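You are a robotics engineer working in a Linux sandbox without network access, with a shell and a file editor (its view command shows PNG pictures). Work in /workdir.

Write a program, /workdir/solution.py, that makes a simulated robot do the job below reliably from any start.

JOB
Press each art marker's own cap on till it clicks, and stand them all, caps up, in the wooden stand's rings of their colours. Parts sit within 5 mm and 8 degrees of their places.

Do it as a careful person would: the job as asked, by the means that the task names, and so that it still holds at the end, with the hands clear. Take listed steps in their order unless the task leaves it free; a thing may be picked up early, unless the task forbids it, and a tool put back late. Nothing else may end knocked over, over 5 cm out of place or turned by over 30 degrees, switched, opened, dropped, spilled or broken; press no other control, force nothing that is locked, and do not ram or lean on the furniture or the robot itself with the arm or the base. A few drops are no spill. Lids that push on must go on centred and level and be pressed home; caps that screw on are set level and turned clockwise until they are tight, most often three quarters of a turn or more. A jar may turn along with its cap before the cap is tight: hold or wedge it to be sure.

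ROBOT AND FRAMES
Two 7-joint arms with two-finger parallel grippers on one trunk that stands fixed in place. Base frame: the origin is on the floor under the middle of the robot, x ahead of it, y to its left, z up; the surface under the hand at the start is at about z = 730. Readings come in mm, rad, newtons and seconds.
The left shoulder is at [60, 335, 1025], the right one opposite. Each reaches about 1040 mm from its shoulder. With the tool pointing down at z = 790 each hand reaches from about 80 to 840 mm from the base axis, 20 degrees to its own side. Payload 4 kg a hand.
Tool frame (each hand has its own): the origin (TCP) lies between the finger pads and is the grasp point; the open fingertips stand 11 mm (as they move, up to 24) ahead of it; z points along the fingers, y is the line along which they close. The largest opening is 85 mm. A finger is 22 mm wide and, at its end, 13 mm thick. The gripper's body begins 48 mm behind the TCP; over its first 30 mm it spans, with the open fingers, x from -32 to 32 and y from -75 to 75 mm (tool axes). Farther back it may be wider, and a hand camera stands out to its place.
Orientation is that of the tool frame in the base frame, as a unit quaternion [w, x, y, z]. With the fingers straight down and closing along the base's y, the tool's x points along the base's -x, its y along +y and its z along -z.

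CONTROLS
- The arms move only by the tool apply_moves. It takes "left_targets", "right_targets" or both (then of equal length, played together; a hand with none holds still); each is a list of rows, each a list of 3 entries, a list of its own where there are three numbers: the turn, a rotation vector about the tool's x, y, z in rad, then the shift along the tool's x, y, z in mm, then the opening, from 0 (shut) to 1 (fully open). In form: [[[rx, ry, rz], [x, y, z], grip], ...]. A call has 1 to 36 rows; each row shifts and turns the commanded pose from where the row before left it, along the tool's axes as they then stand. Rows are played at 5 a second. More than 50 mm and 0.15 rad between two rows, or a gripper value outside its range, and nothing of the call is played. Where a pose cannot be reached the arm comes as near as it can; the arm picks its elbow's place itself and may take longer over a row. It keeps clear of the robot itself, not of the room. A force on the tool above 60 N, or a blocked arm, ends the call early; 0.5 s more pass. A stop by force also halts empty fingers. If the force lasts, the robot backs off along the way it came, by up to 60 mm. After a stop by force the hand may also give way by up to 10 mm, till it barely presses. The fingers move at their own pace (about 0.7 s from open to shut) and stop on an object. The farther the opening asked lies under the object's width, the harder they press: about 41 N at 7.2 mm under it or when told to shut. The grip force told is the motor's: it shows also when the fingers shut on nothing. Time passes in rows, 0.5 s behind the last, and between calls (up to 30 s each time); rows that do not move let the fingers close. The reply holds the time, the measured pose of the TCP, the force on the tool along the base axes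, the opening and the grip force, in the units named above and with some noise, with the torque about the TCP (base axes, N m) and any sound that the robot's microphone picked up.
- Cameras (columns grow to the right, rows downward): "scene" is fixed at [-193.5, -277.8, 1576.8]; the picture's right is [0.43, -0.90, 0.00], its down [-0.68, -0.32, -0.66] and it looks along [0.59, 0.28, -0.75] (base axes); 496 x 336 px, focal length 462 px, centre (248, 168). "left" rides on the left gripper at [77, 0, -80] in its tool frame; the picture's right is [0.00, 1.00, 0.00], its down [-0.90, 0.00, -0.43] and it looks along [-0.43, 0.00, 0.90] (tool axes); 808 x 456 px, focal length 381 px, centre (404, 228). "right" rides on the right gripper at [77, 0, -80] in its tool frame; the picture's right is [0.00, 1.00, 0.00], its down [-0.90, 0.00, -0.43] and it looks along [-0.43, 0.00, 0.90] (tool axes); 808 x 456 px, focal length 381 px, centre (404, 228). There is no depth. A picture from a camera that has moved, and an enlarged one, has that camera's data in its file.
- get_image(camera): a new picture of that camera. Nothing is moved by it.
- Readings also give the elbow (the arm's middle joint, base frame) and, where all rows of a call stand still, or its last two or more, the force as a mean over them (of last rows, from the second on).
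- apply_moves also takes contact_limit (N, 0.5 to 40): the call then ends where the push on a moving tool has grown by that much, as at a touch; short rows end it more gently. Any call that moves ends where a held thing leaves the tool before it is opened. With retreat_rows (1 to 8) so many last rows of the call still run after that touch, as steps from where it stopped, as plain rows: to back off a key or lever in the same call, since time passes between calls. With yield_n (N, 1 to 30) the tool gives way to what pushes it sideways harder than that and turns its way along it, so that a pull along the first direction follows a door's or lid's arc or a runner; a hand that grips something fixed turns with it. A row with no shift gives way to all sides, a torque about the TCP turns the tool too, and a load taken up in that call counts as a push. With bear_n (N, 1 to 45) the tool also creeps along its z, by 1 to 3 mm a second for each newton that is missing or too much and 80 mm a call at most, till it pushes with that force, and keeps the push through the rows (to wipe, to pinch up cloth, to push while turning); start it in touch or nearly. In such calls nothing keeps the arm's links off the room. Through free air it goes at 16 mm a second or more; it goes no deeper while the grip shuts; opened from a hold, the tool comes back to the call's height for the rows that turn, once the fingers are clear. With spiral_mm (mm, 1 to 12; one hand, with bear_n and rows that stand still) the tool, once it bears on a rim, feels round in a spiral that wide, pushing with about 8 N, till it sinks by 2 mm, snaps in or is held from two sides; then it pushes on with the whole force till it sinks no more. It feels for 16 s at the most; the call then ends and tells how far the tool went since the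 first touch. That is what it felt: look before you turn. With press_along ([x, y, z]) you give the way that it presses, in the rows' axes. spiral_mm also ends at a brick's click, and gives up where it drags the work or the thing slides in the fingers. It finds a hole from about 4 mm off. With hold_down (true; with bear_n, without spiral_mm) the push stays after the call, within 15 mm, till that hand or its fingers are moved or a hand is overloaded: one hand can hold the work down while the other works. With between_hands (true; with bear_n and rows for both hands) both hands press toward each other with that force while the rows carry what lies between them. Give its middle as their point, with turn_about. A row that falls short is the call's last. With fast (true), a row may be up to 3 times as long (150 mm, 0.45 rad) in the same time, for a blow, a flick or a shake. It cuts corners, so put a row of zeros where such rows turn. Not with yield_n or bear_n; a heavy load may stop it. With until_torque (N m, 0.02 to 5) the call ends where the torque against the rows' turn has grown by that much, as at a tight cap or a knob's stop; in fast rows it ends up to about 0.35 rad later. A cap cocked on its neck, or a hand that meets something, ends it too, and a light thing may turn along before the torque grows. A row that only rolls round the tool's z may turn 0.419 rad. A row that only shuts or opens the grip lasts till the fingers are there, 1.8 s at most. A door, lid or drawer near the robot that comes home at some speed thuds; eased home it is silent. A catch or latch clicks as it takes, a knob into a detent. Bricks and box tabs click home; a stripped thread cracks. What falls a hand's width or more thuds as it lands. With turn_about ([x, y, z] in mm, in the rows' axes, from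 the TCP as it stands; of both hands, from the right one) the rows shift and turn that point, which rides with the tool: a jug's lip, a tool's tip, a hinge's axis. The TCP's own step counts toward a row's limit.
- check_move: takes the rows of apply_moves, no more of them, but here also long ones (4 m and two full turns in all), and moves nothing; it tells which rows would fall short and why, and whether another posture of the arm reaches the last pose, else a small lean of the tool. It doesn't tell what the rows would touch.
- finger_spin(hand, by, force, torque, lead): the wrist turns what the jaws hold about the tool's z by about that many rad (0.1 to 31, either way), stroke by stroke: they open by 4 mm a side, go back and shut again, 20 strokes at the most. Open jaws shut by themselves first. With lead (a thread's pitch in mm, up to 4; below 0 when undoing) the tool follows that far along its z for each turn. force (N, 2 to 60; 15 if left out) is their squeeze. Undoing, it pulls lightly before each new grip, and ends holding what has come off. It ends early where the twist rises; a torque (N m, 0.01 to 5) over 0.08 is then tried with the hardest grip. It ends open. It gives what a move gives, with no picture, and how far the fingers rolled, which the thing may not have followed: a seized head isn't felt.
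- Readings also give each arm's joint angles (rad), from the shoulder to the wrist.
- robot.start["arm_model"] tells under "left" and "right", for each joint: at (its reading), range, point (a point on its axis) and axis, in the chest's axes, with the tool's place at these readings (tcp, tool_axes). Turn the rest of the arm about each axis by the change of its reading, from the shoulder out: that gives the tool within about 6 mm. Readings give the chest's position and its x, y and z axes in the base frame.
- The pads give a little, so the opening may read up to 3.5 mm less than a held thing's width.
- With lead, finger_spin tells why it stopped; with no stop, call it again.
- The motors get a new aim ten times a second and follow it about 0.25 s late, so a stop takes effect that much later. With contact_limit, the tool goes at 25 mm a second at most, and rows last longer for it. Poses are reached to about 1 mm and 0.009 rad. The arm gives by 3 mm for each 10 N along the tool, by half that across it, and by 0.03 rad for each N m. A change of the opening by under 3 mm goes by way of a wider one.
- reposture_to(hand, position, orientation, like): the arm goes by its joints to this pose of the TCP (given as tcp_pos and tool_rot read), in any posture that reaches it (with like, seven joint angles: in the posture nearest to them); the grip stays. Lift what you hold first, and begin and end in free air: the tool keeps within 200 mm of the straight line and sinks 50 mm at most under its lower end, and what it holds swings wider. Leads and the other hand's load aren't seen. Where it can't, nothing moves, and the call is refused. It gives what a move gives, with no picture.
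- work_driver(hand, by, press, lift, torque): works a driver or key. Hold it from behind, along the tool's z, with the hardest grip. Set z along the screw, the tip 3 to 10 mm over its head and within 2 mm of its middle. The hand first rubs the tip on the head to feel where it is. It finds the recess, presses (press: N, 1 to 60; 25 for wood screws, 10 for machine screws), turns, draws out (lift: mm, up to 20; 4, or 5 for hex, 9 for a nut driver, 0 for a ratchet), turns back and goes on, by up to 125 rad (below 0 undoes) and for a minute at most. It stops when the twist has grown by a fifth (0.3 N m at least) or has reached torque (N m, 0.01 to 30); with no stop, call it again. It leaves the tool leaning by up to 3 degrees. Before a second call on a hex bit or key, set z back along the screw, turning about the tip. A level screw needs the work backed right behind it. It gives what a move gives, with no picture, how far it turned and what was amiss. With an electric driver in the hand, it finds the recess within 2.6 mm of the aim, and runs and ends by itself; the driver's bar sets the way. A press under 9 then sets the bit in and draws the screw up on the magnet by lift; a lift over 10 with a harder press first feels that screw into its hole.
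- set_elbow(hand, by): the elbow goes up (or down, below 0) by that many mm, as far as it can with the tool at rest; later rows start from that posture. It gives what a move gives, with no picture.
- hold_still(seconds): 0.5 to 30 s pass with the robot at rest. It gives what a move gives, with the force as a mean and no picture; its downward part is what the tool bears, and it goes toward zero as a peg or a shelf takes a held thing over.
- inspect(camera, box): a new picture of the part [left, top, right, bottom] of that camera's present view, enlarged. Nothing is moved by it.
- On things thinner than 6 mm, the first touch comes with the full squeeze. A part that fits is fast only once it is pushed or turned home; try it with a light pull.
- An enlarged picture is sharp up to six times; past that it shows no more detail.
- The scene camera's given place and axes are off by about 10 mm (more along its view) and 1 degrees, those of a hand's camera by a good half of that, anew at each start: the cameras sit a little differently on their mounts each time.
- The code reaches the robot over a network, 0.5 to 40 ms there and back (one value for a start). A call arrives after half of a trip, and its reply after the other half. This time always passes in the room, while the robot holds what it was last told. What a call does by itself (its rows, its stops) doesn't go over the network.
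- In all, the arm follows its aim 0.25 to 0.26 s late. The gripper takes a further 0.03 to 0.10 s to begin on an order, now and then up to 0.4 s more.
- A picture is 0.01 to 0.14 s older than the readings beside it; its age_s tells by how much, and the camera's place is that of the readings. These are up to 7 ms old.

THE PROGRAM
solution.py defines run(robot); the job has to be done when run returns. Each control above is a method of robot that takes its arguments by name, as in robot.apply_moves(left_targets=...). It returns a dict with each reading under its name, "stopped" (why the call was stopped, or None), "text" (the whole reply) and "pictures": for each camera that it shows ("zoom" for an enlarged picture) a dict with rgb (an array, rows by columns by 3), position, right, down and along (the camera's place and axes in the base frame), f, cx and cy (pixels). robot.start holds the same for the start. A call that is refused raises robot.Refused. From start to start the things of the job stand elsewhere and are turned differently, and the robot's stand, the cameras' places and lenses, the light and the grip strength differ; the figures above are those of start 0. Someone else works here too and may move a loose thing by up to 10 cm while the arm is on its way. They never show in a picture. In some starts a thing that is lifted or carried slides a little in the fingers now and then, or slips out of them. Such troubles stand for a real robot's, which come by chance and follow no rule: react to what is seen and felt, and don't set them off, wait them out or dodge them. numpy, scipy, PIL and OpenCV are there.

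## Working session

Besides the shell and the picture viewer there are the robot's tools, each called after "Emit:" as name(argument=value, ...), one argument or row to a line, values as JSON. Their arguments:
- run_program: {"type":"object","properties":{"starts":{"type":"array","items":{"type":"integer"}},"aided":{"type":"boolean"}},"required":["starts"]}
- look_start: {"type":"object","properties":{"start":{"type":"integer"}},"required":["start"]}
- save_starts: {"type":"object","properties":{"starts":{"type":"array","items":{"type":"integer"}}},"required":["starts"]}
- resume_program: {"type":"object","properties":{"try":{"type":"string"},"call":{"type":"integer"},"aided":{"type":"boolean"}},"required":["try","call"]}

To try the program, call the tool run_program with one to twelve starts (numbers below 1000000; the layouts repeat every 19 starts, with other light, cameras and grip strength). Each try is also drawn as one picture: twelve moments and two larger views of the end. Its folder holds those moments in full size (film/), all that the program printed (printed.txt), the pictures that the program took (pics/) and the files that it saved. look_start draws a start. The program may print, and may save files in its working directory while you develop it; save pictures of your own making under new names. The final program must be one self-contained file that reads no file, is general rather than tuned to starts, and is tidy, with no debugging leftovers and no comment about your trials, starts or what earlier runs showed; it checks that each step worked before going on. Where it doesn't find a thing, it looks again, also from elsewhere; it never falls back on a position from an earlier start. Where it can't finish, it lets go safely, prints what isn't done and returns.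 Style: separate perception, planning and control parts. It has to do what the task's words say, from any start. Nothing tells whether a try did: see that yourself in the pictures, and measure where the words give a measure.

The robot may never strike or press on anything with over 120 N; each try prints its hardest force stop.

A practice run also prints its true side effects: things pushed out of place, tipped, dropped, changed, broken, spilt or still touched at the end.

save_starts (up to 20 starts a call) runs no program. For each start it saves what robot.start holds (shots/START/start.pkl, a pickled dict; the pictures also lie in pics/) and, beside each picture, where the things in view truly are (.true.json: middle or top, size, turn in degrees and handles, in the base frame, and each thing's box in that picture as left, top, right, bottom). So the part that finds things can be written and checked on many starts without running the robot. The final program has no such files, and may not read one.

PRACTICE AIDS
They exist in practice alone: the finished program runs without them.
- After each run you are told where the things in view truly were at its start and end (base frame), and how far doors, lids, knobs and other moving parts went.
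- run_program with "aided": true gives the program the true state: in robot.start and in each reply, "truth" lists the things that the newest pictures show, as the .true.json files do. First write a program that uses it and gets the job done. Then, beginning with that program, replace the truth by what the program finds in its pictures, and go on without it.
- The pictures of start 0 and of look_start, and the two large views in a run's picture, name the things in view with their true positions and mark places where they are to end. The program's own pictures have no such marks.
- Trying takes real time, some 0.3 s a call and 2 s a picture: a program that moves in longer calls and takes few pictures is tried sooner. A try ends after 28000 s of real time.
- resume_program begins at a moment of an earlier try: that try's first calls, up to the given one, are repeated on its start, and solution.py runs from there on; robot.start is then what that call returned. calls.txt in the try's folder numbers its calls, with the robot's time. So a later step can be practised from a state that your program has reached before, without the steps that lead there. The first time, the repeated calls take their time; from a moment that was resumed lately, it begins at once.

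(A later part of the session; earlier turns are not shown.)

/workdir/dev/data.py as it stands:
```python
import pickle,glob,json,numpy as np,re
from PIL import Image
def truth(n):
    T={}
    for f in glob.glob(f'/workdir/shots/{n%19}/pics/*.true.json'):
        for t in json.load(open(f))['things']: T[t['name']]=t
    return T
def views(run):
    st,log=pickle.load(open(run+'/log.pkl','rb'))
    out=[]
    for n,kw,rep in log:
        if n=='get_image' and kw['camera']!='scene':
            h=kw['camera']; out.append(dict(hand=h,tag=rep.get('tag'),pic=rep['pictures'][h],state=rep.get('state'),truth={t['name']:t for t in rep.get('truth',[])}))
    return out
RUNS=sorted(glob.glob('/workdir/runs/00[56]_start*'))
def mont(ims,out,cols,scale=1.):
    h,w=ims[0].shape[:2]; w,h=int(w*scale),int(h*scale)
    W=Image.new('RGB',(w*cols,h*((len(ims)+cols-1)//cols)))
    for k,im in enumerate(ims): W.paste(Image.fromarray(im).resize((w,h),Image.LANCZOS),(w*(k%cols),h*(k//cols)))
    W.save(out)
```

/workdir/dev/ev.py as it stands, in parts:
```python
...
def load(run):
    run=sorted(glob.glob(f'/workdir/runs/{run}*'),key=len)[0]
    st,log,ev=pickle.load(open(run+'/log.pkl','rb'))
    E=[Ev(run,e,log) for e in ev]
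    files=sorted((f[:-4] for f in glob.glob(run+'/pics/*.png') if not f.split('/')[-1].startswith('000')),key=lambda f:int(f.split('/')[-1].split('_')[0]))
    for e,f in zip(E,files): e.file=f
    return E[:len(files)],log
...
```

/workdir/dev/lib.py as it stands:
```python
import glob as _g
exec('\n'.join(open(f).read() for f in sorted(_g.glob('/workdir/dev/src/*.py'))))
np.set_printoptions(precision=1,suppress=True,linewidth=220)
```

```bash
cd /workdir/dev; cat src/e_task.py
```

```text
# ======================================================================================
# The job
# ======================================================================================

ROUNDS, ATTEMPTS = 3, 4
HOVER = 130.0
EMPTY = 8.0
# Where to try a marker's tail, from the middle of its ring, till it goes in.
TAIL_OFFSETS = np.concatenate([np.zeros((1, 3)), 3.2 * level(rad([0, 180, 60, 240, 120, 300]))])


class Job:
    def __init__(self, robot):
        self.arms = Arms(robot)
        self.stand = None
        self.lying, self.last_seen = {}, {}
        self.held = {hand: None for hand in HANDS}
        self.capped, self.standing = set(), []

    # ---- Getting about ----

    def go(self, goals):
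        """Takes one hand or both up above all that stands on the table, across, and down to a pose."""
        paths = {}
        for hand, goal in goals.items():
            held, pose = self.held[hand], self.arms.pose(hand)
            hangs = held and held.hangs
            paths[hand] = [pose.raised_to(HANGING_HEIGHT) if hangs else pose.backed_to(TRAVEL_HEIGHT),
                           goal.backed_to(TRAVEL_HEIGHT)]
        self.arms.move(paths)
        for hand, goal in goals.items():
            if goal.R[2, 2] < -0.85 and not self.held[hand]:
                self.arms.relax(hand)
        self.arms.move({hand: [goal] for hand, goal in goals.items()})

    def make_way(self, hand, y):
        """Takes a hand aside, if need be, so that the other one can work at this y."""
        pose = self.arms.pose(hand)
        if SIDE[hand] * (pose.p[1] - y) < 290:
            place = np.array([np.clip(pose.p[0], 380, 560), y + 310 * SIDE[hand], 1030.0])
            self.go({hand: Pose(place, axes_from(EX, -EZ))})

    def travel(self, hand, goal):
        self.make_way(OTHER[hand], goal.p[1])
        self.go({hand: goal})

    def view(self, hand, target, distance=380.0, heading=0.0):
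        self.travel(hand, plan_view(hand, target, distance, heading))
        return self.arms.look(hand)

    def obstacles(self):
        return stand_obstacles(self.stand, self.standing)

    # ---- Looking ----

    def survey(self):
        """Finds the stand, learns how the cameras sit, and notes where the things lie."""
        self.arms.move({hand: [self.arms.pose(hand).raised_to(1080),
                               Pose(np.array([330.0, 170 * SIDE[hand], 1080.0]), DOWN)]
                        for hand in HANDS})
        overview = {hand: self.arms.look(hand) for hand in HANDS}
        self.stand = find_stand(overview["left"]) or find_stand(overview["right"])
        places = [np.array([x, y, TABLE]) for x in (450, 700) for y in (0, 300, -300)]
        while self.stand is None and places:
            place = places.pop(0)
            self.stand = find_stand(self.view("left" if place[1] >= 0 else "right", place))
        if self.stand is None:
            raise Mishap("the stand was not found")
        for hand in HANDS:
            self.learn_camera(hand, overview[hand])
        for hand in HANDS:
            for colour in COLOURS:
                self.note(overview[hand], colour, MARKER if hand == "left" else CAP)

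    def learn_camera(self, hand, overview):
        shots = [overview]
        for heading in rad([-90, 0, -45, -135]) * SIDE[hand]:
            shots.append(self.view(hand, self.stand.pose.p + 50 * EZ, 330.0, heading))
            if len(shots) >= 3 and calibrate(self.arms.cameras[hand], shots):
                break
        self.stand = find_stand(shots[-1]) or self.stand

    def note(self, shot, colour, kind):
        """Looks for a lying thing in a picture and keeps its place. Returns it, or None."""
        rod, known = find_lying(shot, colour, kind), self.lying.get((colour, kind))
        if rod and kind == CAP:
            same = known and abs(known.axis @ rod.axis) > 0.7
            likely = known.axis if same else rod.middle - SHOULDERS["right"]
            rod = rod if rod.axis @ likely > 0 else rod.reversed()
        if rod:
            self.lying[colour, kind] = rod
        return rod

    def search(self, colour, kind):
        """Looks from one place after another for a thing that is not where it was thought to be."""
        known = self.lying.pop((colour, kind), None)
        last = known.middle if known else self.last_seen.get((colour, kind))
        side = SIDE[HAND_FOR[kind]]
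        places = [] if last is None else [np.append(last[:2], TABLE)]
        places += [np.array([np.clip(self.stand.x + dx, 280, 760), self.stand.y + side * dy, TABLE])
                   for dy in (230, 0, -230, 460, -460) for dx in (-90, 110)]
        for heading in (0.0, 1.0):
            for place in places:
                hand = "left" if place[1] > self.stand.y else "right"
                shot = self.view(hand, place, heading=-heading * rad(90) * SIDE[hand])
                if self.note(shot, colour, kind):
                    return
        if kind == CAPPED:
            self.capped.discard(colour)
        raise Lost(f"the {kind} was not found")

    def check_grip(self, hand):
        if self.arms.width(hand) < EMPTY:
            raise Mishap(f"the {self.held[hand].kind} has left the {hand} hand")

    def check_hold(self, hand):
        """Measures how the thing sits in a hand's fingers, if that shows. Returns the picture."""
        self.check_grip(hand)
        shot = self.arms.look(hand)
        held = self.held[hand] = find_held(shot, self.held[hand]) or self.held[hand]
        self.last_seen[held.colour, held.kind] = shot.tool.p
        return shot

    def in_hand(self, hand):
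        return self.held[hand].carried(self.arms.pose(hand))

    # ---- Taking up and laying down ----

    def choose_grasp(self, rod, obstacles):
        """The most useful grasp that is feasible, else the one with the most room."""
        grasps = []
        for hand, sides in grasp_choices(rod):
            grasps.append(plan_grasp(hand, rod, sides, obstacles))
            if grasps[-1].feasible:
                return grasps[-1]
        grasp = max(grasps, key=lambda g: g.gap + 20 * min(ease(g.hand, g.pose), 0))
        if grasp.gap < -5:
            raise Mishap(f"there is no room to take the {rod.kind}")
        return grasp

    def approach(self, colour, kind):
        """Brings a hand over a thing, looking again till it is seen close by. Returns the grasp."""
        grasp, clutter = None, np.zeros((0, 4))
        for _ in range(5):
            if (colour, kind) not in self.lying:
                self.search(colour, kind)
            last, rod = grasp, self.lying[colour, kind]
            grasp = self.choose_grasp(rod, np.concatenate([self.obstacles(), clutter]))
            hand = grasp.hand
            if self.held[hand]:
                self.lay_down(hand)
            self.arms.openings[hand] = grasp.opening
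            hover = grasp.pose.backed(HOVER)
            if last and last.hand == hand and np.linalg.norm(last.pose.p - grasp.pose.p) < 15 \
                    and np.linalg.norm(turn_vector(last.pose.R @ grasp.pose.R.T)) < rad(25):
                return grasp
            self.travel(hand, hover)
            shot = self.arms.look(hand)
            self.check_stand(shot)
            rod = self.note(shot, colour, kind)
            if rod is None:
                self.search(colour, kind)
                grasp = None
            clutter = spheres(find_clutter(shot, self.lying[colour, kind]), 1.0)
        raise Mishap(f"the {kind} was not seen from close by")

    def pick_up(self, colour, kind):
        """Takes a thing from the table with whichever hand can. Returns that hand."""
        grasp = self.approach(colour, kind)
        hand, pose = grasp.hand, grasp.pose
        self.arms.move({hand: [pose.backed(90), pose.backed(24)]}, 30.0)
        self.arms.settle(hand, pose.backed(24), point=fingertip(grasp.opening) * EZ)
        self.arms.feel(hand, 27 * pose.R[:, 2], 4.0)
        if self.arms.pose(hand).p[2] > pose.p[2] + 4:
            self.arms.move({hand: [pose.backed(HOVER)]})
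            raise Mishap(f"the fingers met something above the {kind}")
        if abs(self.arms.set_opening(hand, 0) - grasp.width) > 3.5:
            self.arms.set_opening(hand, grasp.opening)
            self.arms.move({hand: [pose.backed(HOVER)]})
            raise Mishap(f"the fingers did not close on the {kind}")
        self.held[hand] = self.lying.pop((colour, kind)).carried(self.arms.pose(hand).inverse())
        self.last_seen[colour, kind] = pose.p
        self.arms.move({hand: [pose.backed(HOVER)]}, 30.0)
        return hand

    def fetch(self, colour, kind):
        """Gets a thing into its hand with its front end toward the camera, or a step nearer to that."""
        hand = self.pick_up(colour, kind)
        if hand == HAND_FOR[kind] and self.held[hand].axis[0] > 0.7:
            shot = self.check_hold(hand)
            if kind != CAP or shows_mouth(shot, self.in_hand(hand)):
                return
            self.held[hand] = self.held[hand].reversed()
        self.lay_down(hand)

    def lay_down(self, hand):
        """Lays what a hand holds on a free part of the table."""
        held = self.held[hand]
        around = self.stand.pose.p + [-30.0, 210.0 * SIDE[hand], 0.0]
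        around[0] = np.clip(around[0], 380, 640)
        shots = [self.view(hand, around + [dx, 0, 0]) for dx in (-110, 40)]

        def is_free(points):
            classes = np.array([shot.classes_at(points) for shot in shots])
            return (classes == WOOD).any(axis=0) & ((classes == WOOD) | (classes >= DARK)).all(axis=0)

        pose = plan_lay_down(hand, held, is_free, around, self.obstacles())
        if pose is None:
            raise Mishap(f"there is no place to lay the {held.kind} down")
        self.travel(hand, pose.shifted(25 * EZ))
        self.set_down(hand, 32)

    def set_down(self, hand, most):
        """Lowers what a hand holds till it touches, lets it go, and leaves it."""
        self.arms.feel(hand, -most * EZ, 3.0)
        rod = self.in_hand(hand)
        self.arms.set_opening(hand, self.arms.width(hand) + 9)
        self.held[hand], self.lying[rod.colour, rod.kind] = None, rod
        self.arms.move({hand: [self.arms.pose(hand).backed(HOVER)]}, 30.0)

    # ---- Capping ----

    def try_cap(self, tilt, force):
        """Lines the cap up and pushes it on. Returns whether it clicked; if not, takes it off again.

        The tilt is about the line of the fingers that hold the cap, where its aim is least sure.
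        """
        self.check_hold("left")
        shot = self.check_hold("right")
        marker, cap = self.in_hand("left"), self.held["right"]
        marker = find_offered(shot, marker, self.arms.pose("left").R[:, 1]) or marker
        self.held["left"] = marker.carried(self.arms.pose("left").inverse())
        closing = self.arms.pose("right").R[:, 1]
        axis = turn(tilt * closing) @ -marker.axis
        in_line = cap.placed(marker.at(LENGTH[MARKER] + 5) - LENGTH[CAP] * axis, axis)
        start = pose_holding(cap, in_line, closing)
        self.arms.settle("right", start, SLOW, cap.end)
        self.arms.sounds = ""
        self.arms.feel("right", -(40 + 1.5 * force) * marker.axis, force)
        if "snap" in self.arms.sounds:
            return True
        self.arms.move({"right": [start, start.shifted(15 * marker.axis)]}, SLOW)
        return False

    def press_cap(self):
        """Brings cap and marker together and presses the cap on till it clicks."""
        poses = plan_capping(self.held["left"], self.held["right"], self.stand, 25.0)
        self.make_way("right", poses["left"].p[1] + 60)
        self.go({hand: poses[hand].backed(70) for hand in HANDS})
        self.arms.lift_elbow("right")
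        self.arms.move({hand: [poses[hand]] for hand in HANDS})
        if not any(self.try_cap(rad(tilt), force) for tilt, force in ((0, 10), (3, 14), (-3, 14))):
            raise Mishap("the cap did not click")
        self.held["left"].kind, self.held["right"] = CAPPED, None
        self.capped.add(self.held["left"].colour)
        self.arms.set_opening("right", 40)
        self.arms.move({"right": [self.arms.pose("right").backed(90)]}, 25.0)

    # ---- From hand to hand ----

    def pass_on(self, giver, approach, width):
        """The other hand comes in by this shift and grips the marker, and the giver lets go."""
        taker = OTHER[giver]
        outside, opening = self.arms.pose(taker), self.arms.openings[taker]
        if self.arms.feel(taker, approach, 4.0, 5.0) \
                or abs(self.arms.set_opening(taker, 0) - width) > 3.5:
            self.arms.set_opening(taker, opening)
            self.arms.move({taker: [outside, outside.shifted(-approach)]})
            raise Mishap(f"the {taker} hand did not get hold of the marker")
        self.held[taker] = self.in_hand(giver).carried(self.arms.pose(taker).inverse())
        self.held[giver] = None
        self.arms.set_opening(giver, 40)
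        self.arms.move({giver: [self.arms.pose(giver).backed(90)]}, 25.0)

    def hand_over(self):
        """The right hand takes the capped marker from the left one, by the end of its cap."""
        wanted = choose_hanging(self.held["left"].colour, self.stand, self.standing)
        offer = plan_offer(self.held["left"], self.stand)
        capped = self.held["left"].carried(offer)
        closing = plan_takeover(wanted, capped)
        self.arms.openings["right"] = 36.0
        self.make_way("right", offer.p[1] + 150)
        self.arms.move({"left": [offer],
                        "right": [pose_holding(wanted, capped.shifted(110 * capped.axis), closing)]})
        self.check_hold("left")
        capped = self.in_hand("left")
        outside = pose_holding(wanted, capped.shifted(32 * capped.axis), closing)
        self.arms.settle("right", outside, point=wanted.end)
        self.pass_on("left", -32 * capped.axis, 2 * CAP_RADIUS)

    def hand_back(self):
        """The left hand takes the hanging marker back by its barrel."""
        held = self.held["right"]
        taking = plan_offer(crosswise(held.colour), self.stand)
        capped = crosswise(held.colour).carried(taking)
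        giving = pose_holding(held, capped, plan_takeover(held, capped))
        self.travel("right", giving.shifted(50 * EZ))
        self.arms.openings["left"] = 70.0
        self.arms.move({"right": [giving]})
        self.go({"left": taking.backed(60)})
        self.check_grip("right")
        self.pass_on("right", 60 * taking.R[:, 2], 2 * BARREL_RADIUS)

    # ---- Standing up ----

    def check_stand(self, shot):
        """Takes the stand's place from a picture, if it shows it. Returns how far off it was."""
        seen = find_stand(shot)
        if seen is None:
            return 0.0
        last, self.stand = self.stand, seen
        return max(np.linalg.norm(seen.ring(colour) - last.ring(colour)) for colour in COLOURS)

    def tail_above_ring(self, height, closing):
        held = self.held["right"]
        goal = self.stand.seat(held.colour).shifted((HOLE_DEPTH + height) * EZ)
        return pose_holding(held, goal, closing)

    def bring_over_ring(self):
        """Hangs the marker over its ring, with both in view. Returns the closing direction."""
        held = self.held["right"]
        _, closing = plan_insertion(held, self.stand, self.standing)
        over = plan_over_ring(held, self.stand, closing)
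        self.make_way("left", over.p[1])
        self.travel("right", plan_sighting(over, held, self.stand, self.standing))
        self.check_stand(self.check_hold("right"))
        held = self.held["right"]
        if not hangs_well(held):
            self.hand_back()
            raise Mishap("the marker had slid in the fingers")
        _, closing = plan_insertion(held, self.stand, self.standing)
        self.arms.move({"right": [plan_over_ring(held, self.stand, closing),
                                  self.tail_above_ring(25, closing)]}, 30.0)
        self.check_grip("right")
        shot = self.arms.look("right")
        seen = find_held(shot, held) or held
        if self.check_stand(shot) > 8 or np.linalg.norm(seen.origin - held.origin) > 10:
            self.held["right"] = seen
            raise Mishap("the marker or the stand was not where it had been seen")
        return closing

    def lower_into_ring(self, closing):
        """Lowers the marker by feel to the bottom of its hole, lifting it off the rim if need be."""
        held = self.held["right"]
        for offset in TAIL_OFFSETS:
            start = self.tail_above_ring(6, closing).shifted(offset)
            self.arms.settle("right", start, SLOW, held.origin)
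            self.arms.feel("right", -(HOLE_DEPTH + 20) * EZ, 4.0)
            self.check_grip("right")
            depth = self.stand.ring(held.colour)[2] - self.in_hand("right").origin[2]
            if -12 < depth - HOLE_DEPTH < 7:
                return
            self.arms.move({"right": [start]}, SLOW)
        raise Mishap("the marker did not go into its ring")

    def stand_up(self):
        """Stands the marker in the right hand in its ring, lets it go, and sees that it stands."""
        colour = self.held["right"].colour
        self.lower_into_ring(self.bring_over_ring())
        self.arms.set_opening("right", CAP_OPENING)
        self.held["right"] = None
        self.standing.append(colour)
        self.arms.move({"right": [self.arms.pose("right").shifted(70 * EZ)]}, 20.0)
        if not shows_standing(self.arms.look("right"), self.stand.seat(colour)):
            self.inspect([colour])

    def inspect(self, colours):
        """Looks from several sides whether these markers stand, and keeps the result."""
        doubtful = list(colours)
        for hand, heading in (("right", 90), ("left", -90), ("right", 30), ("left", -30)):
            if not doubtful:
                break
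            shot = self.view(hand, self.stand.pose.p + 90 * EZ, 300.0, rad(heading))
            self.check_stand(shot)
            doubtful = [colour for colour in doubtful
                        if not shows_standing(shot, self.stand.seat(colour))]
        self.standing = [colour for colour in COLOURS
                         if colour in [*self.standing, *colours] and colour not in doubtful]

    # ---- The whole ----

    def take_stock(self):
        """Notes what has left the fingers, and lets it come to rest."""
        for hand, held in self.held.items():
            if held and self.arms.width(hand) < EMPTY:
                print(f"{held.colour}: the {held.kind} slipped out of the {hand} hand")
                self.held[hand] = None
                self.arms.wait(2.0)

    def next_step(self, colour):
        left, right = (self.held[hand] and self.held[hand].kind for hand in HANDS)
        if right == CAPPED:
            self.stand_up()
        elif left == CAPPED:
            self.hand_over()
        elif colour in self.capped:
            self.fetch(colour, CAPPED)
        elif left == MARKER and right == CAP:
            self.press_cap()
        else:
            self.fetch(colour, CAP if left == MARKER else MARKER)

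    def empty_hands(self):
        """Lays down what the hands hold or, failing that, sets it down by feel where it is."""
        for _ in range(ATTEMPTS):
            try:
                if self.held["right"] and self.held["right"].hangs:
                    self.hand_back()
                for hand in HANDS:
                    if self.held[hand]:
                        self.lay_down(hand)
                return
            except Mishap as mishap:
                print(mishap)
                self.take_stock()
        for hand in HANDS:
            if self.held[hand]:
                self.make_way(OTHER[hand], self.arms.pose(hand).p[1])
                self.set_down(hand, self.arms.pose(hand).p[2] - TABLE)

    def finish(self, colour):
        """Works on one colour till its marker stands or too much has gone wrong."""
        mishaps = 0
        for _ in range(5 * ATTEMPTS):
            if colour in self.standing or mishaps >= ATTEMPTS:
                break
            try:
                self.next_step(colour)
            except Mishap as mishap:
                print(f"{colour}: {mishap}")
                mishaps += ATTEMPTS if isinstance(mishap, Lost) else 1
            self.take_stock()
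        self.empty_hands()

    def run(self):
        self.survey()
        for _ in range(ROUNDS):
            todo = [colour for colour in COLOURS if colour not in self.standing]
            if not todo:
                break
            while todo:
                colour = next_colour(todo, list(self.lying.values()), self.stand, self.standing)
                todo.remove(colour)
                self.finish(colour)
            self.inspect(COLOURS)
        for hand in HANDS:
            self.make_way(hand, self.stand.y)


def run(robot):
    job = Job(robot)
    try:
        job.run()
    except Mishap as mishap:
        print(f"Stopped: {mishap}")
    missing = [colour for colour in COLOURS if colour not in job.standing]
    print("Not done: " + ", ".join(missing) if missing else "All markers are capped and stand.")
```

```bash
cd /workdir/dev; cat devtail.py; cat ed.py; cat force.py; cat tr.sh; cat t19.py; cat t12.py; cat fake.py; ls; ls ../runs
```

```text
# ---- development recorder (not part of the final program) ----
import pickle, functools, traceback, time
np.set_printoptions(precision=1, suppress=True, linewidth=220)
_T=open('trace.txt','w'); _LOG=[]; _EV=[]; _JOB=[]
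def _say(*a): print(f'[{len(_LOG)}]',*a,file=_T,flush=True)
class _Rec:
    def __init__(s,r): s.r=r; s.start=r.start; s.Refused=r.Refused
    def __getattr__(s,name):
        def f(**kw):
            try: rep=getattr(s.r,name)(**kw)
            except s.r.Refused as e:
                _LOG.append((name,kw,{'refused':str(e)})); _say('REFUSED',name,e); raise
            _LOG.append((name,kw,{k:v for k,v in rep.items() if k!='pictures'}))
            if rep.get('t',0)>TLIMIT: raise TimeoutError('time limit of the trial')
            odd=[l[:230] for l in rep['text'].split('\n') if name!='get_image' and not l.startswith(('t:','left_','right_','chest','left joints','right joints'))]
            if odd: _say('   !!',name,odd)
            return rep
        return f
def _swivel(h,r):
    pose=Pose(np.array(r[h+'_tcp_pos']),Rotation.from_quat(r[h+'_tool_rot'][1:]+r[h+'_tool_rot'][:1]).as_matrix())
    u=unit(pose.backed(309.5).p-SHOULDERS[h]); e=np.array(r[h+'_elbow'])-SHOULDERS[h]
    return np.degrees(np.arctan2(e@unit(np.cross(EZ,u))*SIDE[h],e@unit(EZ-u*u[2])))
def _wrap(cls,name):
    f=getattr(cls,name)
    @functools.wraps(f)
    def g(s,*a,**k):
        _say('>',name,*[x for x in a if isinstance(x,str)],'t=%.0f'%s.arms.reading['t'],'sw %.0f %.0f'%tuple(_swivel(h,s.arms.reading) for h in HANDS))
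        try: return f(s,*a,**k)
        except Mishap as e:
            _say('MISHAP',name,e); raise
    setattr(cls,name,g)
for _n in ('survey','search','fetch','lay_down','press_cap','hand_over','hand_back','stand_up','inspect','finish'): _wrap(Job,_n)
_look=Arms.look
def _look2(s,hand):
    shot=_look(s,hand); j=_JOB[0]
    import copy,sys
    _EV.append(dict(call=len(_LOG),hand=hand,tcp=shot.tool.p,cast=shot.camera.cast,turn=shot.camera.turn,shift=shot.camera.shift,
        held={h:(r and (r.colour,r.kind,r.origin,r.axis)) for h,r in j.held.items()},poses={h:(s.pose(h).p,s.pose(h).R) for h in HANDS},
        stand=j.stand and (j.stand.x,j.stand.y,j.stand.heading),standing=list(j.standing),
        where=[f.name for f in traceback.extract_stack()[:-1] if hasattr(Job,f.name)],
        lying={k:(r.origin,r.axis) for k,r in j.lying.items()}))
    return shot
Arms.look=_look2
_held=find_held
def find_held(shot,guess):
    r=_held(shot,guess)
    if r is None: _say('   held',guess.kind,'NOT SEEN')
    else: _say('   held',guess.kind,'mid',r.middle,'d',r.middle-guess.middle,'daxis',np.degrees(np.cross(guess.axis,r.axis)),'score %.2f'%rod_score(shot,r.carried(shot.tool),hidden_stretch(r)))
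    return r
_off=find_offered
def find_offered(shot,guess,closing):
    r=_off(shot,guess,closing)
    _say('   offered',*(('NOT SEEN',) if r is None else ('dnib',(r.end-guess.end)@axes_from(guess.axis,closing),'score %.2f'%rod_score(shot,r,(-9,88)))))
    return r
_std=shows_standing
def shows_standing(shot,seat):
    r=_std(shot,seat)
    if not r: _say('   standing',seat.colour,'NOT SEEN')
    return r
_feel=Arms.feel
def _feel2(s,hand,shift,force,step=CREEP):
    p=s.pose(hand).p; r=_feel(s,hand,shift,force,step)
    _say('   feel',hand,r,'went %.1f of %.1f'%((s.pose(hand).p-p)@unit(shift),np.linalg.norm(shift)),'z %.1f'%s.pose(hand).p[2],'F',np.array(s.reading[hand+'_force']),'tip',_JOB[0].held[hand] and _JOB[0].in_hand(hand).origin)
    return r
Arms.feel=_feel2
_init=Job.__init__
def _init2(s,r): _init(s,r); _JOB.append(s)
Job.__init__=_init2
_fin=Job.finish
def _fin2(s,c):
    if len(s.standing)>=LIMIT or s.arms.reading['t']>TLIMIT: return
    _fin(s,c)
Job.finish=_fin2
_run=run
def run(robot):
    try: _run(_Rec(robot))
    except Exception: traceback.print_exc(file=_T); print('CRASH',traceback.format_exc()[-600:])
    finally:
        _T.flush(); pickle.dump(({k:v for k,v in robot.start.items() if k!='pictures'},_LOG,_EV),open('log.pkl','wb'))
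class Ed:
    def __init__(s,p): s.p='/workdir/dev/'+p; s.s=open(s.p).read()
    def rep(s,a,b):
        assert s.s.count(a)==1,(s.s.count(a),a)
        s.s=s.s.replace(a,b)
    def between(s,a,b,new):
        i=s.s.index(a); j=s.s.index(b,i) if b else len(s.s); s.s=s.s[:i]+new+s.s[j:]
    def save(s): open(s.p,'w').write(s.s)

# ---- forced recovery paths (development only) ----
_DONE=set()
def _once(k):
    if k in _DONE: return False
    _DONE.add(k); _say('FORCED',k); return True
_hw=hangs_well
def hangs_well(held):
    return _hw(held) and not(len(_JOB[0].standing)==0 and _once('back'))
_ns=Job.next_step
def _ns2(s,colour):
    n=len(s.standing); l,r=(s.held[h] and s.held[h].kind for h in HANDS)
    if n==1 and r==CAPPED and _once('lay capped'): return s.empty_hands()
    if n==2 and r==CAP and _once('lay both'): return s.empty_hands()
    _ns(s,colour)
Job.next_step=_ns2
_gc=grasp_choices
def grasp_choices(rod):
    c=_gc(rod); j=_JOB[0]; n=len(j.standing); first=('laid',n) not in _DONE
    if n==3 and rod.kind==CAP and first: return c[2:3]+c
    if n==4 and rod.kind==MARKER and first: return c[1:2]+c
    if n==5 and rod.kind==CAP and first: return c[1:2]+c
    return c
_ld=Job.lay_down
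def _ld2(s,h):
    _DONE.add(('laid',len(s.standing))); _ld(s,h)
Job.lay_down=_ld2
#!/bin/bash
# tr.sh run from to : trace lines of calls in a range
awk -v a=$2 -v b=$3 '{n=substr($1,2)+0} n>=a && n<=b' /workdir/runs/$1/trace.txt | grep -v '!! apply_moves \["stopped in row [0-9]* ([a-z]* hand): the force on the tool changed' | cut -c1-${4:-210}
"""pictures with the in-hand fit for run:call pairs; prints truth of the held thing in the tool frame"""
from ev import *
import sys
ims=[]; cache={}
for a in sys.argv[1:]:
    run,c=a.split(':')
    if run not in cache: cache[run]=load(run)[0]
    e=min(cache[run],key=lambda e:abs(e.call-int(c))); r=e.rod(e.hand); w=None
    if r:
        f=find_held(e.shot,r); w=f and f.carried(e.shot.tool)
        t=e.truth.get(r.colour+' art marker'+(' cap' if r.kind==CAP else ''))
        if t and f: print(a,'true mid',e.shot.tool.inverse().apply(np.array(t['centre'])),'tilt',t['tilt'],'| fit mid',f.at(21 if r.kind==CAP else 67),'tilt %.1f'%np.degrees(np.arccos(abs(w.axis[2]))),'pitch %.1f'%np.degrees(np.arctan2(f.axis[2],f.axis[0])),'w',e.rep.get(e.hand+'_width'))
    ims.append(draw(e.shot,[w],text=str(e.call))[:,250:560])
mont(ims,'m.png',min(len(ims),5),1)
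"""pictures + classes for run:call pairs"""
from ev import *
import sys
ims=[];cl=[]; cache={}
for a in sys.argv[1:]:
    run,c=a.split(':')
    if run not in cache: cache[run]=load(run)[0]
    e=min(cache[run],key=lambda e:abs(e.call-int(c))); r=e.rod(e.hand); w=None
    if r and 'check_hold' in e.where:
        f=find_held(e.shot,r); w=f and f.carried(e.shot.tool)
    ims.append(draw(e.shot,[w],text=str(e.call))[:,270:540]); cl.append(draw(e.shot,classes=True)[:,270:540])
mont(ims+cl,'m.png',len(ims),1)
"""Kinematics-only stand-in for the robot, to check paths, reach and clearances."""
import os,sys,pickle,traceback,types
import lib
from lib import *
from kin import Arm
from iksim import step
from t2 import rods
def stack():
    f=sys._getframe(); o=[]
    while f:
        if hasattr(Job,f.f_code.co_name): o.append(f.f_code.co_name)
        f=f.f_back
    return o[::-1]
class Fake:
    class Refused(Exception): pass
    def __init__(s,n):
        s.start=pickle.load(open(f'/workdir/shots/{n}/start.pkl','rb')); s.arm={h:Arm(s.start,h) for h in HANDS}
        s.q={h:np.array(s.start[h+'_joint angles']) for h in HANDS}; s.w={h:85. for h in HANDS}; s.t=0; s.worst={}; s.job=None; s.sw=[]; s.rep=0; s.feeling=False
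    def pose(s,h): return Pose(*s.arm[h].fk(s.q[h])[:2])
    def swivel(s,h):
        p,R,P,A=s.arm[h].fk(s.q[h]); u=unit(p-309.5*R[:,2]-SHOULDERS[h]); e=P[3]-SHOULDERS[h]
        return np.degrees(np.arctan2(e@unit(np.cross(EZ,u))*SIDE[h],e@unit(EZ-u*u[2])))
    def reply(s):
        r=dict(stopped=None,text='',t=s.t)
        for h in HANDS:
            p=s.pose(h); q=Rotation.from_matrix(p.R).as_quat()
            r.update({h+'_tcp_pos':p.p,h+'_tool_rot':list(q[[3,0,1,2]]),h+'_joint angles':s.q[h],h+'_width':s.w[h],h+'_elbow':s.arm[h].fk(s.q[h])[2][3]})
        return r
    def note(s,k,v):
        if v<s.worst.get(k,(1e9,))[0]: s.worst[k]=(v,[f for f in stack() if f not in('run','finish','next_step','note')][:4])
    def check(s):
        j=s.job; B={}
        for h in HANDS:
            a=s.arm[h]; q=s.q[h]; m=np.minimum(q-a.rng[:,0],a.rng[:,1]-q)
            for k in (0,2,3,4,5,6): s.note(f'{h[0]}q{k+1}',m[k])
            s.note(h[0]+'bend',abs(q[5])); s.note(h[0]+'far',735-np.linalg.norm(s.pose(h).backed(309.5).p-SHOULDERS[h]))
            p=s.pose(h); P=a.fk(q)[2]
            B[h]=np.concatenate([spheres(np.linspace(a_,b_,8),48.) for a_,b_ in ((P[1],P[3]),(P[3],P[5]),(P[5],p.backed(130).p))]+[spheres(p.apply(np.array([[0,0,-85.]])),42),spheres(p.apply(np.array([[0,50,-72.],[0,-50,-72]])),20),spheres(p.apply(np.array([[82,0,-92.]])),30),spheres(p.apply(np.array([[55,0,-170.]])),40)])
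            if j.stand:
                obs=stand_obstacles(j.stand,j.standing); fr=stack()
                if not(h=='right' and ('stand_up' in fr or j.standing and j.stand.seat(j.standing[-1]).distance_to(p.p)<40)) and 'pick_up' not in fr[-2:]: s.note(h[0]+'hand',clearance(Pose(p.p[None],p.R[None]),max(s.w[h],20),obs)[0])
                if j.held[h] and not s.feeling: s.note(h[0]+'rod',(j.held[h].carried(p).distance_to(obs[:,:3])-obs[:,3]-9).min())
                s.note(h[0]+'arm',(np.linalg.norm(B[h][:,None,:3]-obs[:,:3],axis=2)-B[h][:,3:]-obs[:,3]).min())
        s.note('self',(np.linalg.norm(B['left'][:,None,:3]-B['right'][:,:3],axis=2)-B['left'][:,3:]-B['right'][:,3]).min())
    def apply_moves(s,left_targets=None,right_targets=None,**kw):
        T={h:t for h,t in zip(HANDS,(left_targets,right_targets)) if t}; C={h:s.pose(h) for h in T}
        for i in range(len(next(iter(T.values())))):
            for h,t in T.items():
                rv,sh,g=t[i]; assert np.linalg.norm(sh)<=50 and np.linalg.norm(rv)<=0.15
                C[h]=Pose(C[h].p+C[h].R@sh,C[h].R@turn(rv)); s.q[h]=step(s.arm[h],s.q[h],C[h].p,C[h].R,np.ones(7))
                if g>0: s.w[h]=g*85
            s.t+=0.2; s.check()
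        s.t+=0.5
        return s.reply()
    def reposture_to(s,hand,position,orientation,like):
        R=Rotation.from_quat(list(orientation[1:])+[orientation[0]]).as_matrix()
        q=step(s.arm[hand],np.array(like),np.array(position),R,np.ones(7)); q0=s.q[hand]; s.rep+=1
        s.note('-repq',-np.abs(q-q0).max()); s.note('-like',-np.abs(q-like).max())
        for k in np.linspace(0,1,8): s.q[hand]=q0+k*(q-q0); s.check(); s.note('-repdev',-np.linalg.norm(s.pose(hand).p-position))
        s.t+=2
        return s.reply()
    def set_elbow(s,hand,by):
        p=s.pose(hand); s.q[hand]=step(s.arm[hand],easy_posture(hand,p)[0],p.p,p.R,np.ones(7)); return s.reply()
    def hold_still(s,seconds): return s.reply()
def simulate(n,change=None):
    st,L=rods(n); L={(r.colour,r.kind):r for r in L}
    for c in COLOURS:
        if (c,CAP) not in L: L[c,CAP]=L['red',CAP].shifted(np.array([0,55.,0])); L[c,CAP].colour=c
    if change: change(st,L)
    f=Fake(n); j=Job(f); f.job=j; j.arms.cameras={h:None for h in HANDS}
    lib.find_stand=lambda shot:st; lib.calibrate=lambda *a:True; lib.find_held=lambda shot,g:g
    def fl(shot,c,k):
        if (c,k) in j.lying: return j.lying[c,k]
        return L.get((c,k)) if c not in j.standing else None
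    lib.find_lying=fl; lib.shows_mouth=lambda *a:True; lib.rod_score=lambda *a,**k:1.0; lib.shows_standing=lambda shot,seat:seat.colour in j.standing; lib.find_offered=lambda shot,g,c:g
    lib.find_clutter=lambda shot,rod:np.zeros((0,3))
    j.arms.look=lambda h:types.SimpleNamespace(classes_at=lambda p:np.full(p.shape[:-1],WOOD),tool=f.pose(h))
    def feel(h,shift,force,step=CREEP):
        who=[x.name for x in traceback.extract_stack() if hasattr(Job,x.name)][-1]; d=np.linalg.norm(shift)
        go={'pick_up':d-3,'try_cap':39,'pass_on':d,'set_down':25}.get(who,HOLE_DEPTH+6)
        f.feeling=True; j.arms.move({h:[f.pose(h).shifted(unit(shift)*go)]},15); f.feeling=False; j.arms.sounds='snap'
        if who in('pick_up','lower_into_ring','try_cap'): f.sw.append((who[:2]+h[0],f.swivel(h)))
        return who!='pass_on'
    j.arms.feel=feel
    so=j.arms.set_opening
    def set_opening(h,o):
        if o==0: f.w[h]=f.w[h]-8 if 45<f.w[h]<60 else 16.5
        return so(h,o)
    j.arms.set_opening=set_opening
    if os.environ.get('BACK'):
        seen=set()
        def hw(held):
            new=held.colour not in seen and COLOURS.index(held.colour)%3==n%3; seen.add(held.colour); return not new
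        lib.hangs_well=hw
    j.run()
    return f,j
if __name__=='__main__':
    for n in map(int,sys.argv[1:]):
        f,j=simulate(n); lim=dict(far=10,q1=.3,q3=.3,q4=.05,q5=.3,q6=.1,q7=.15,bend=.2,hand=20,rod=8,arm=3,elf=15,repq=-1.5,like=-.1,repdev=-40)
        print(n,len(j.standing),'t%.0f'%f.t,'rep',f.rep,' '.join('%s %.0f..%.0f'%(k,min(v for a,v in f.sw if a==k),max(v for a,v in f.sw if a==k)) for k in ('pil','pir','trr','lor')))
        for k,(v,w) in f.worst.items():
            if v<lim[k[1:]]: print('     ',k,'%.2f'%v,*w)
ba.pkl
ba.py
ba2.py
ba3.py
ba4.pkl
ba4.py
base.py
base2.py
build.py
collect.py
colstat.py
data.py
devtail.py
ed.py
ev.py
f1.out
f2.out
fake.py
force.py
hands0.png
hands1.png
iksim.py
kin.py
lib.py
m.png
m2.png
mate_search.py
mont.py
moved.py
ms2.py
o1
o2
post.py
ringpts.pkl
scenes0.png
scenes1.png
slides.py
src
src_ctx3
t1.out
t1.py
t10.py
t11.py
t12.py
t13.py
t14.py
t15.py
t16.py
t17.out
t17.py
t18.py
t19.py
t1b.out
t2.py
t20.py
t3.py
t4.py
t5.py
t6.py
t7.py
t8.py
t9.py
tr.sh
002_start7
003_start0
004_start0
005_start0
005_start6
006_start10
006_start13
006_start17
006_start3
006_start4
007_start0
008_start0
009_start0
009_start13
009_start6
010_start1
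010_start16
010_start18
010_start19
011_start11
011_start12
011_start2
011_start5
011_start8
011_start9
```

View /workdir/start0/pics/000_scene.png

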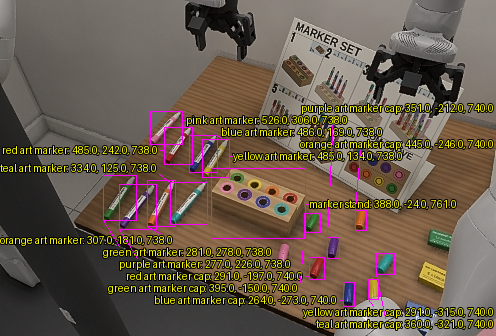

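```bash
cd /workdir; python - <<'E'
import json,glob
for n in range(19):
    seen={}
    for f in glob.glob(f'shots/{n}/pics/*.true.json'):
        d=json.load(open(f))
        if n==0 and not seen: print(type(d), (d if isinstance(d,list) else list(d.items()))[:1])
        for t in (d if isinstance(d,list) else d.get('things',[])): seen[t['name']]=t
    print(n,[(k,[round(x) for x in (v.get('centre') or v.get('top'))]) for k,v in seen.items() if 'art marker' not in k])
E
cat dev/ev.py
```

```text
<class 'dict'> [('time_s', 0.0)]
0 [('marker stand', [388, -24, 761])]
1 [('marker stand', [633, -52, 761])]
2 [('marker stand', [376, -1, 761])]
3 [('marker stand', [353, 8, 761])]
4 [('marker stand', [401, 14, 761])]
5 [('marker stand', [482, -27, 761])]
6 [('marker stand', [680, -34, 761])]
7 [('marker stand', [456, 6, 761])]
8 [('marker stand', [405, -16, 761])]
9 [('marker stand', [461, -36, 761])]
10 [('marker stand', [485, -61, 761])]
11 [('marker stand', [395, 34, 761])]
12 [('marker stand', [455, 38, 761])]
13 [('marker stand', [468, 54, 761])]
14 [('marker stand', [503, -8, 761])]
15 [('marker stand', [499, -22, 761])]
16 [('marker stand', [396, -19, 761])]
17 [('marker stand', [352, -17, 761])]
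18 [('marker stand', [458, 109, 761])]
"""Loads the shots of a recorded run."""
import pickle,json,glob,numpy as np,cv2
from PIL import Image
import lib
from lib import *
from data import mont
class Ev:
    def __init__(s,run,e,log):
        s.__dict__.update(e); s.run=run; s.rep=log[e['call']-1][2]
        s.truth={t['name']:t for t in s.rep.get('truth',[])}
    @property
    def shot(s):
        if not hasattr(s,'_s'):
            f=s.file
            pic=json.load(open(f+'.json')); pic['rgb']=np.array(Image.open(f+'.png').convert('RGB'))
            cam=Camera.__new__(Camera); cam.cast,cam.turn,cam.shift=s.cast,s.turn,s.shift
            s._s=Shot(pic,cam,s.tcp)
        return s._s
    def rod(s,h): return s.held[h] and Rod(*s.held[h])
    def pose(s,h): return Pose(*s.poses[h])
def load(run):
    run=sorted(glob.glob(f'/workdir/runs/{run}*'),key=len)[0]
    st,log,ev=pickle.load(open(run+'/log.pkl','rb'))
    E=[Ev(run,e,log) for e in ev]
    files=sorted((f[:-4] for f in glob.glob(run+'/pics/*.png') if not f.split('/')[-1].startswith('000')),key=lambda f:int(f.split('/')[-1].split('_')[0]))
    for e,f in zip(E,files): e.file=f
    return E[:len(files)],log
PAL=np.array([[255,0,0],[255,140,0],[255,255,0],[0,200,0],[0,200,200],[0,0,255],[140,0,255],[255,130,200],[150,110,70],[220,220,220],[0,0,0]],np.uint8)
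def draw(shot,rods=(),pts=None,classes=False,text=''):
    im=(PAL[shot.classes] if classes else shot.rgb.astype(np.uint8)).copy()
    for r in rods:
        if r is None: continue
        for p in shot.project(rod_outline(r,shot.eye).points): cv2.circle(im,tuple(int(v) for v in np.clip(np.rint(p),-1e4,1e4)),1,(0,255,0) if r.colour!='green' else (255,0,255),-1)
    if pts is not None and len(pts):
        for p in shot.project(pts): cv2.circle(im,tuple(int(v) for v in np.clip(np.rint(p),-1e4,1e4)),1,(255,0,255),-1)
    cv2.putText(im,text,(4,22),0,0.7,(255,255,255),2)
    return im
```

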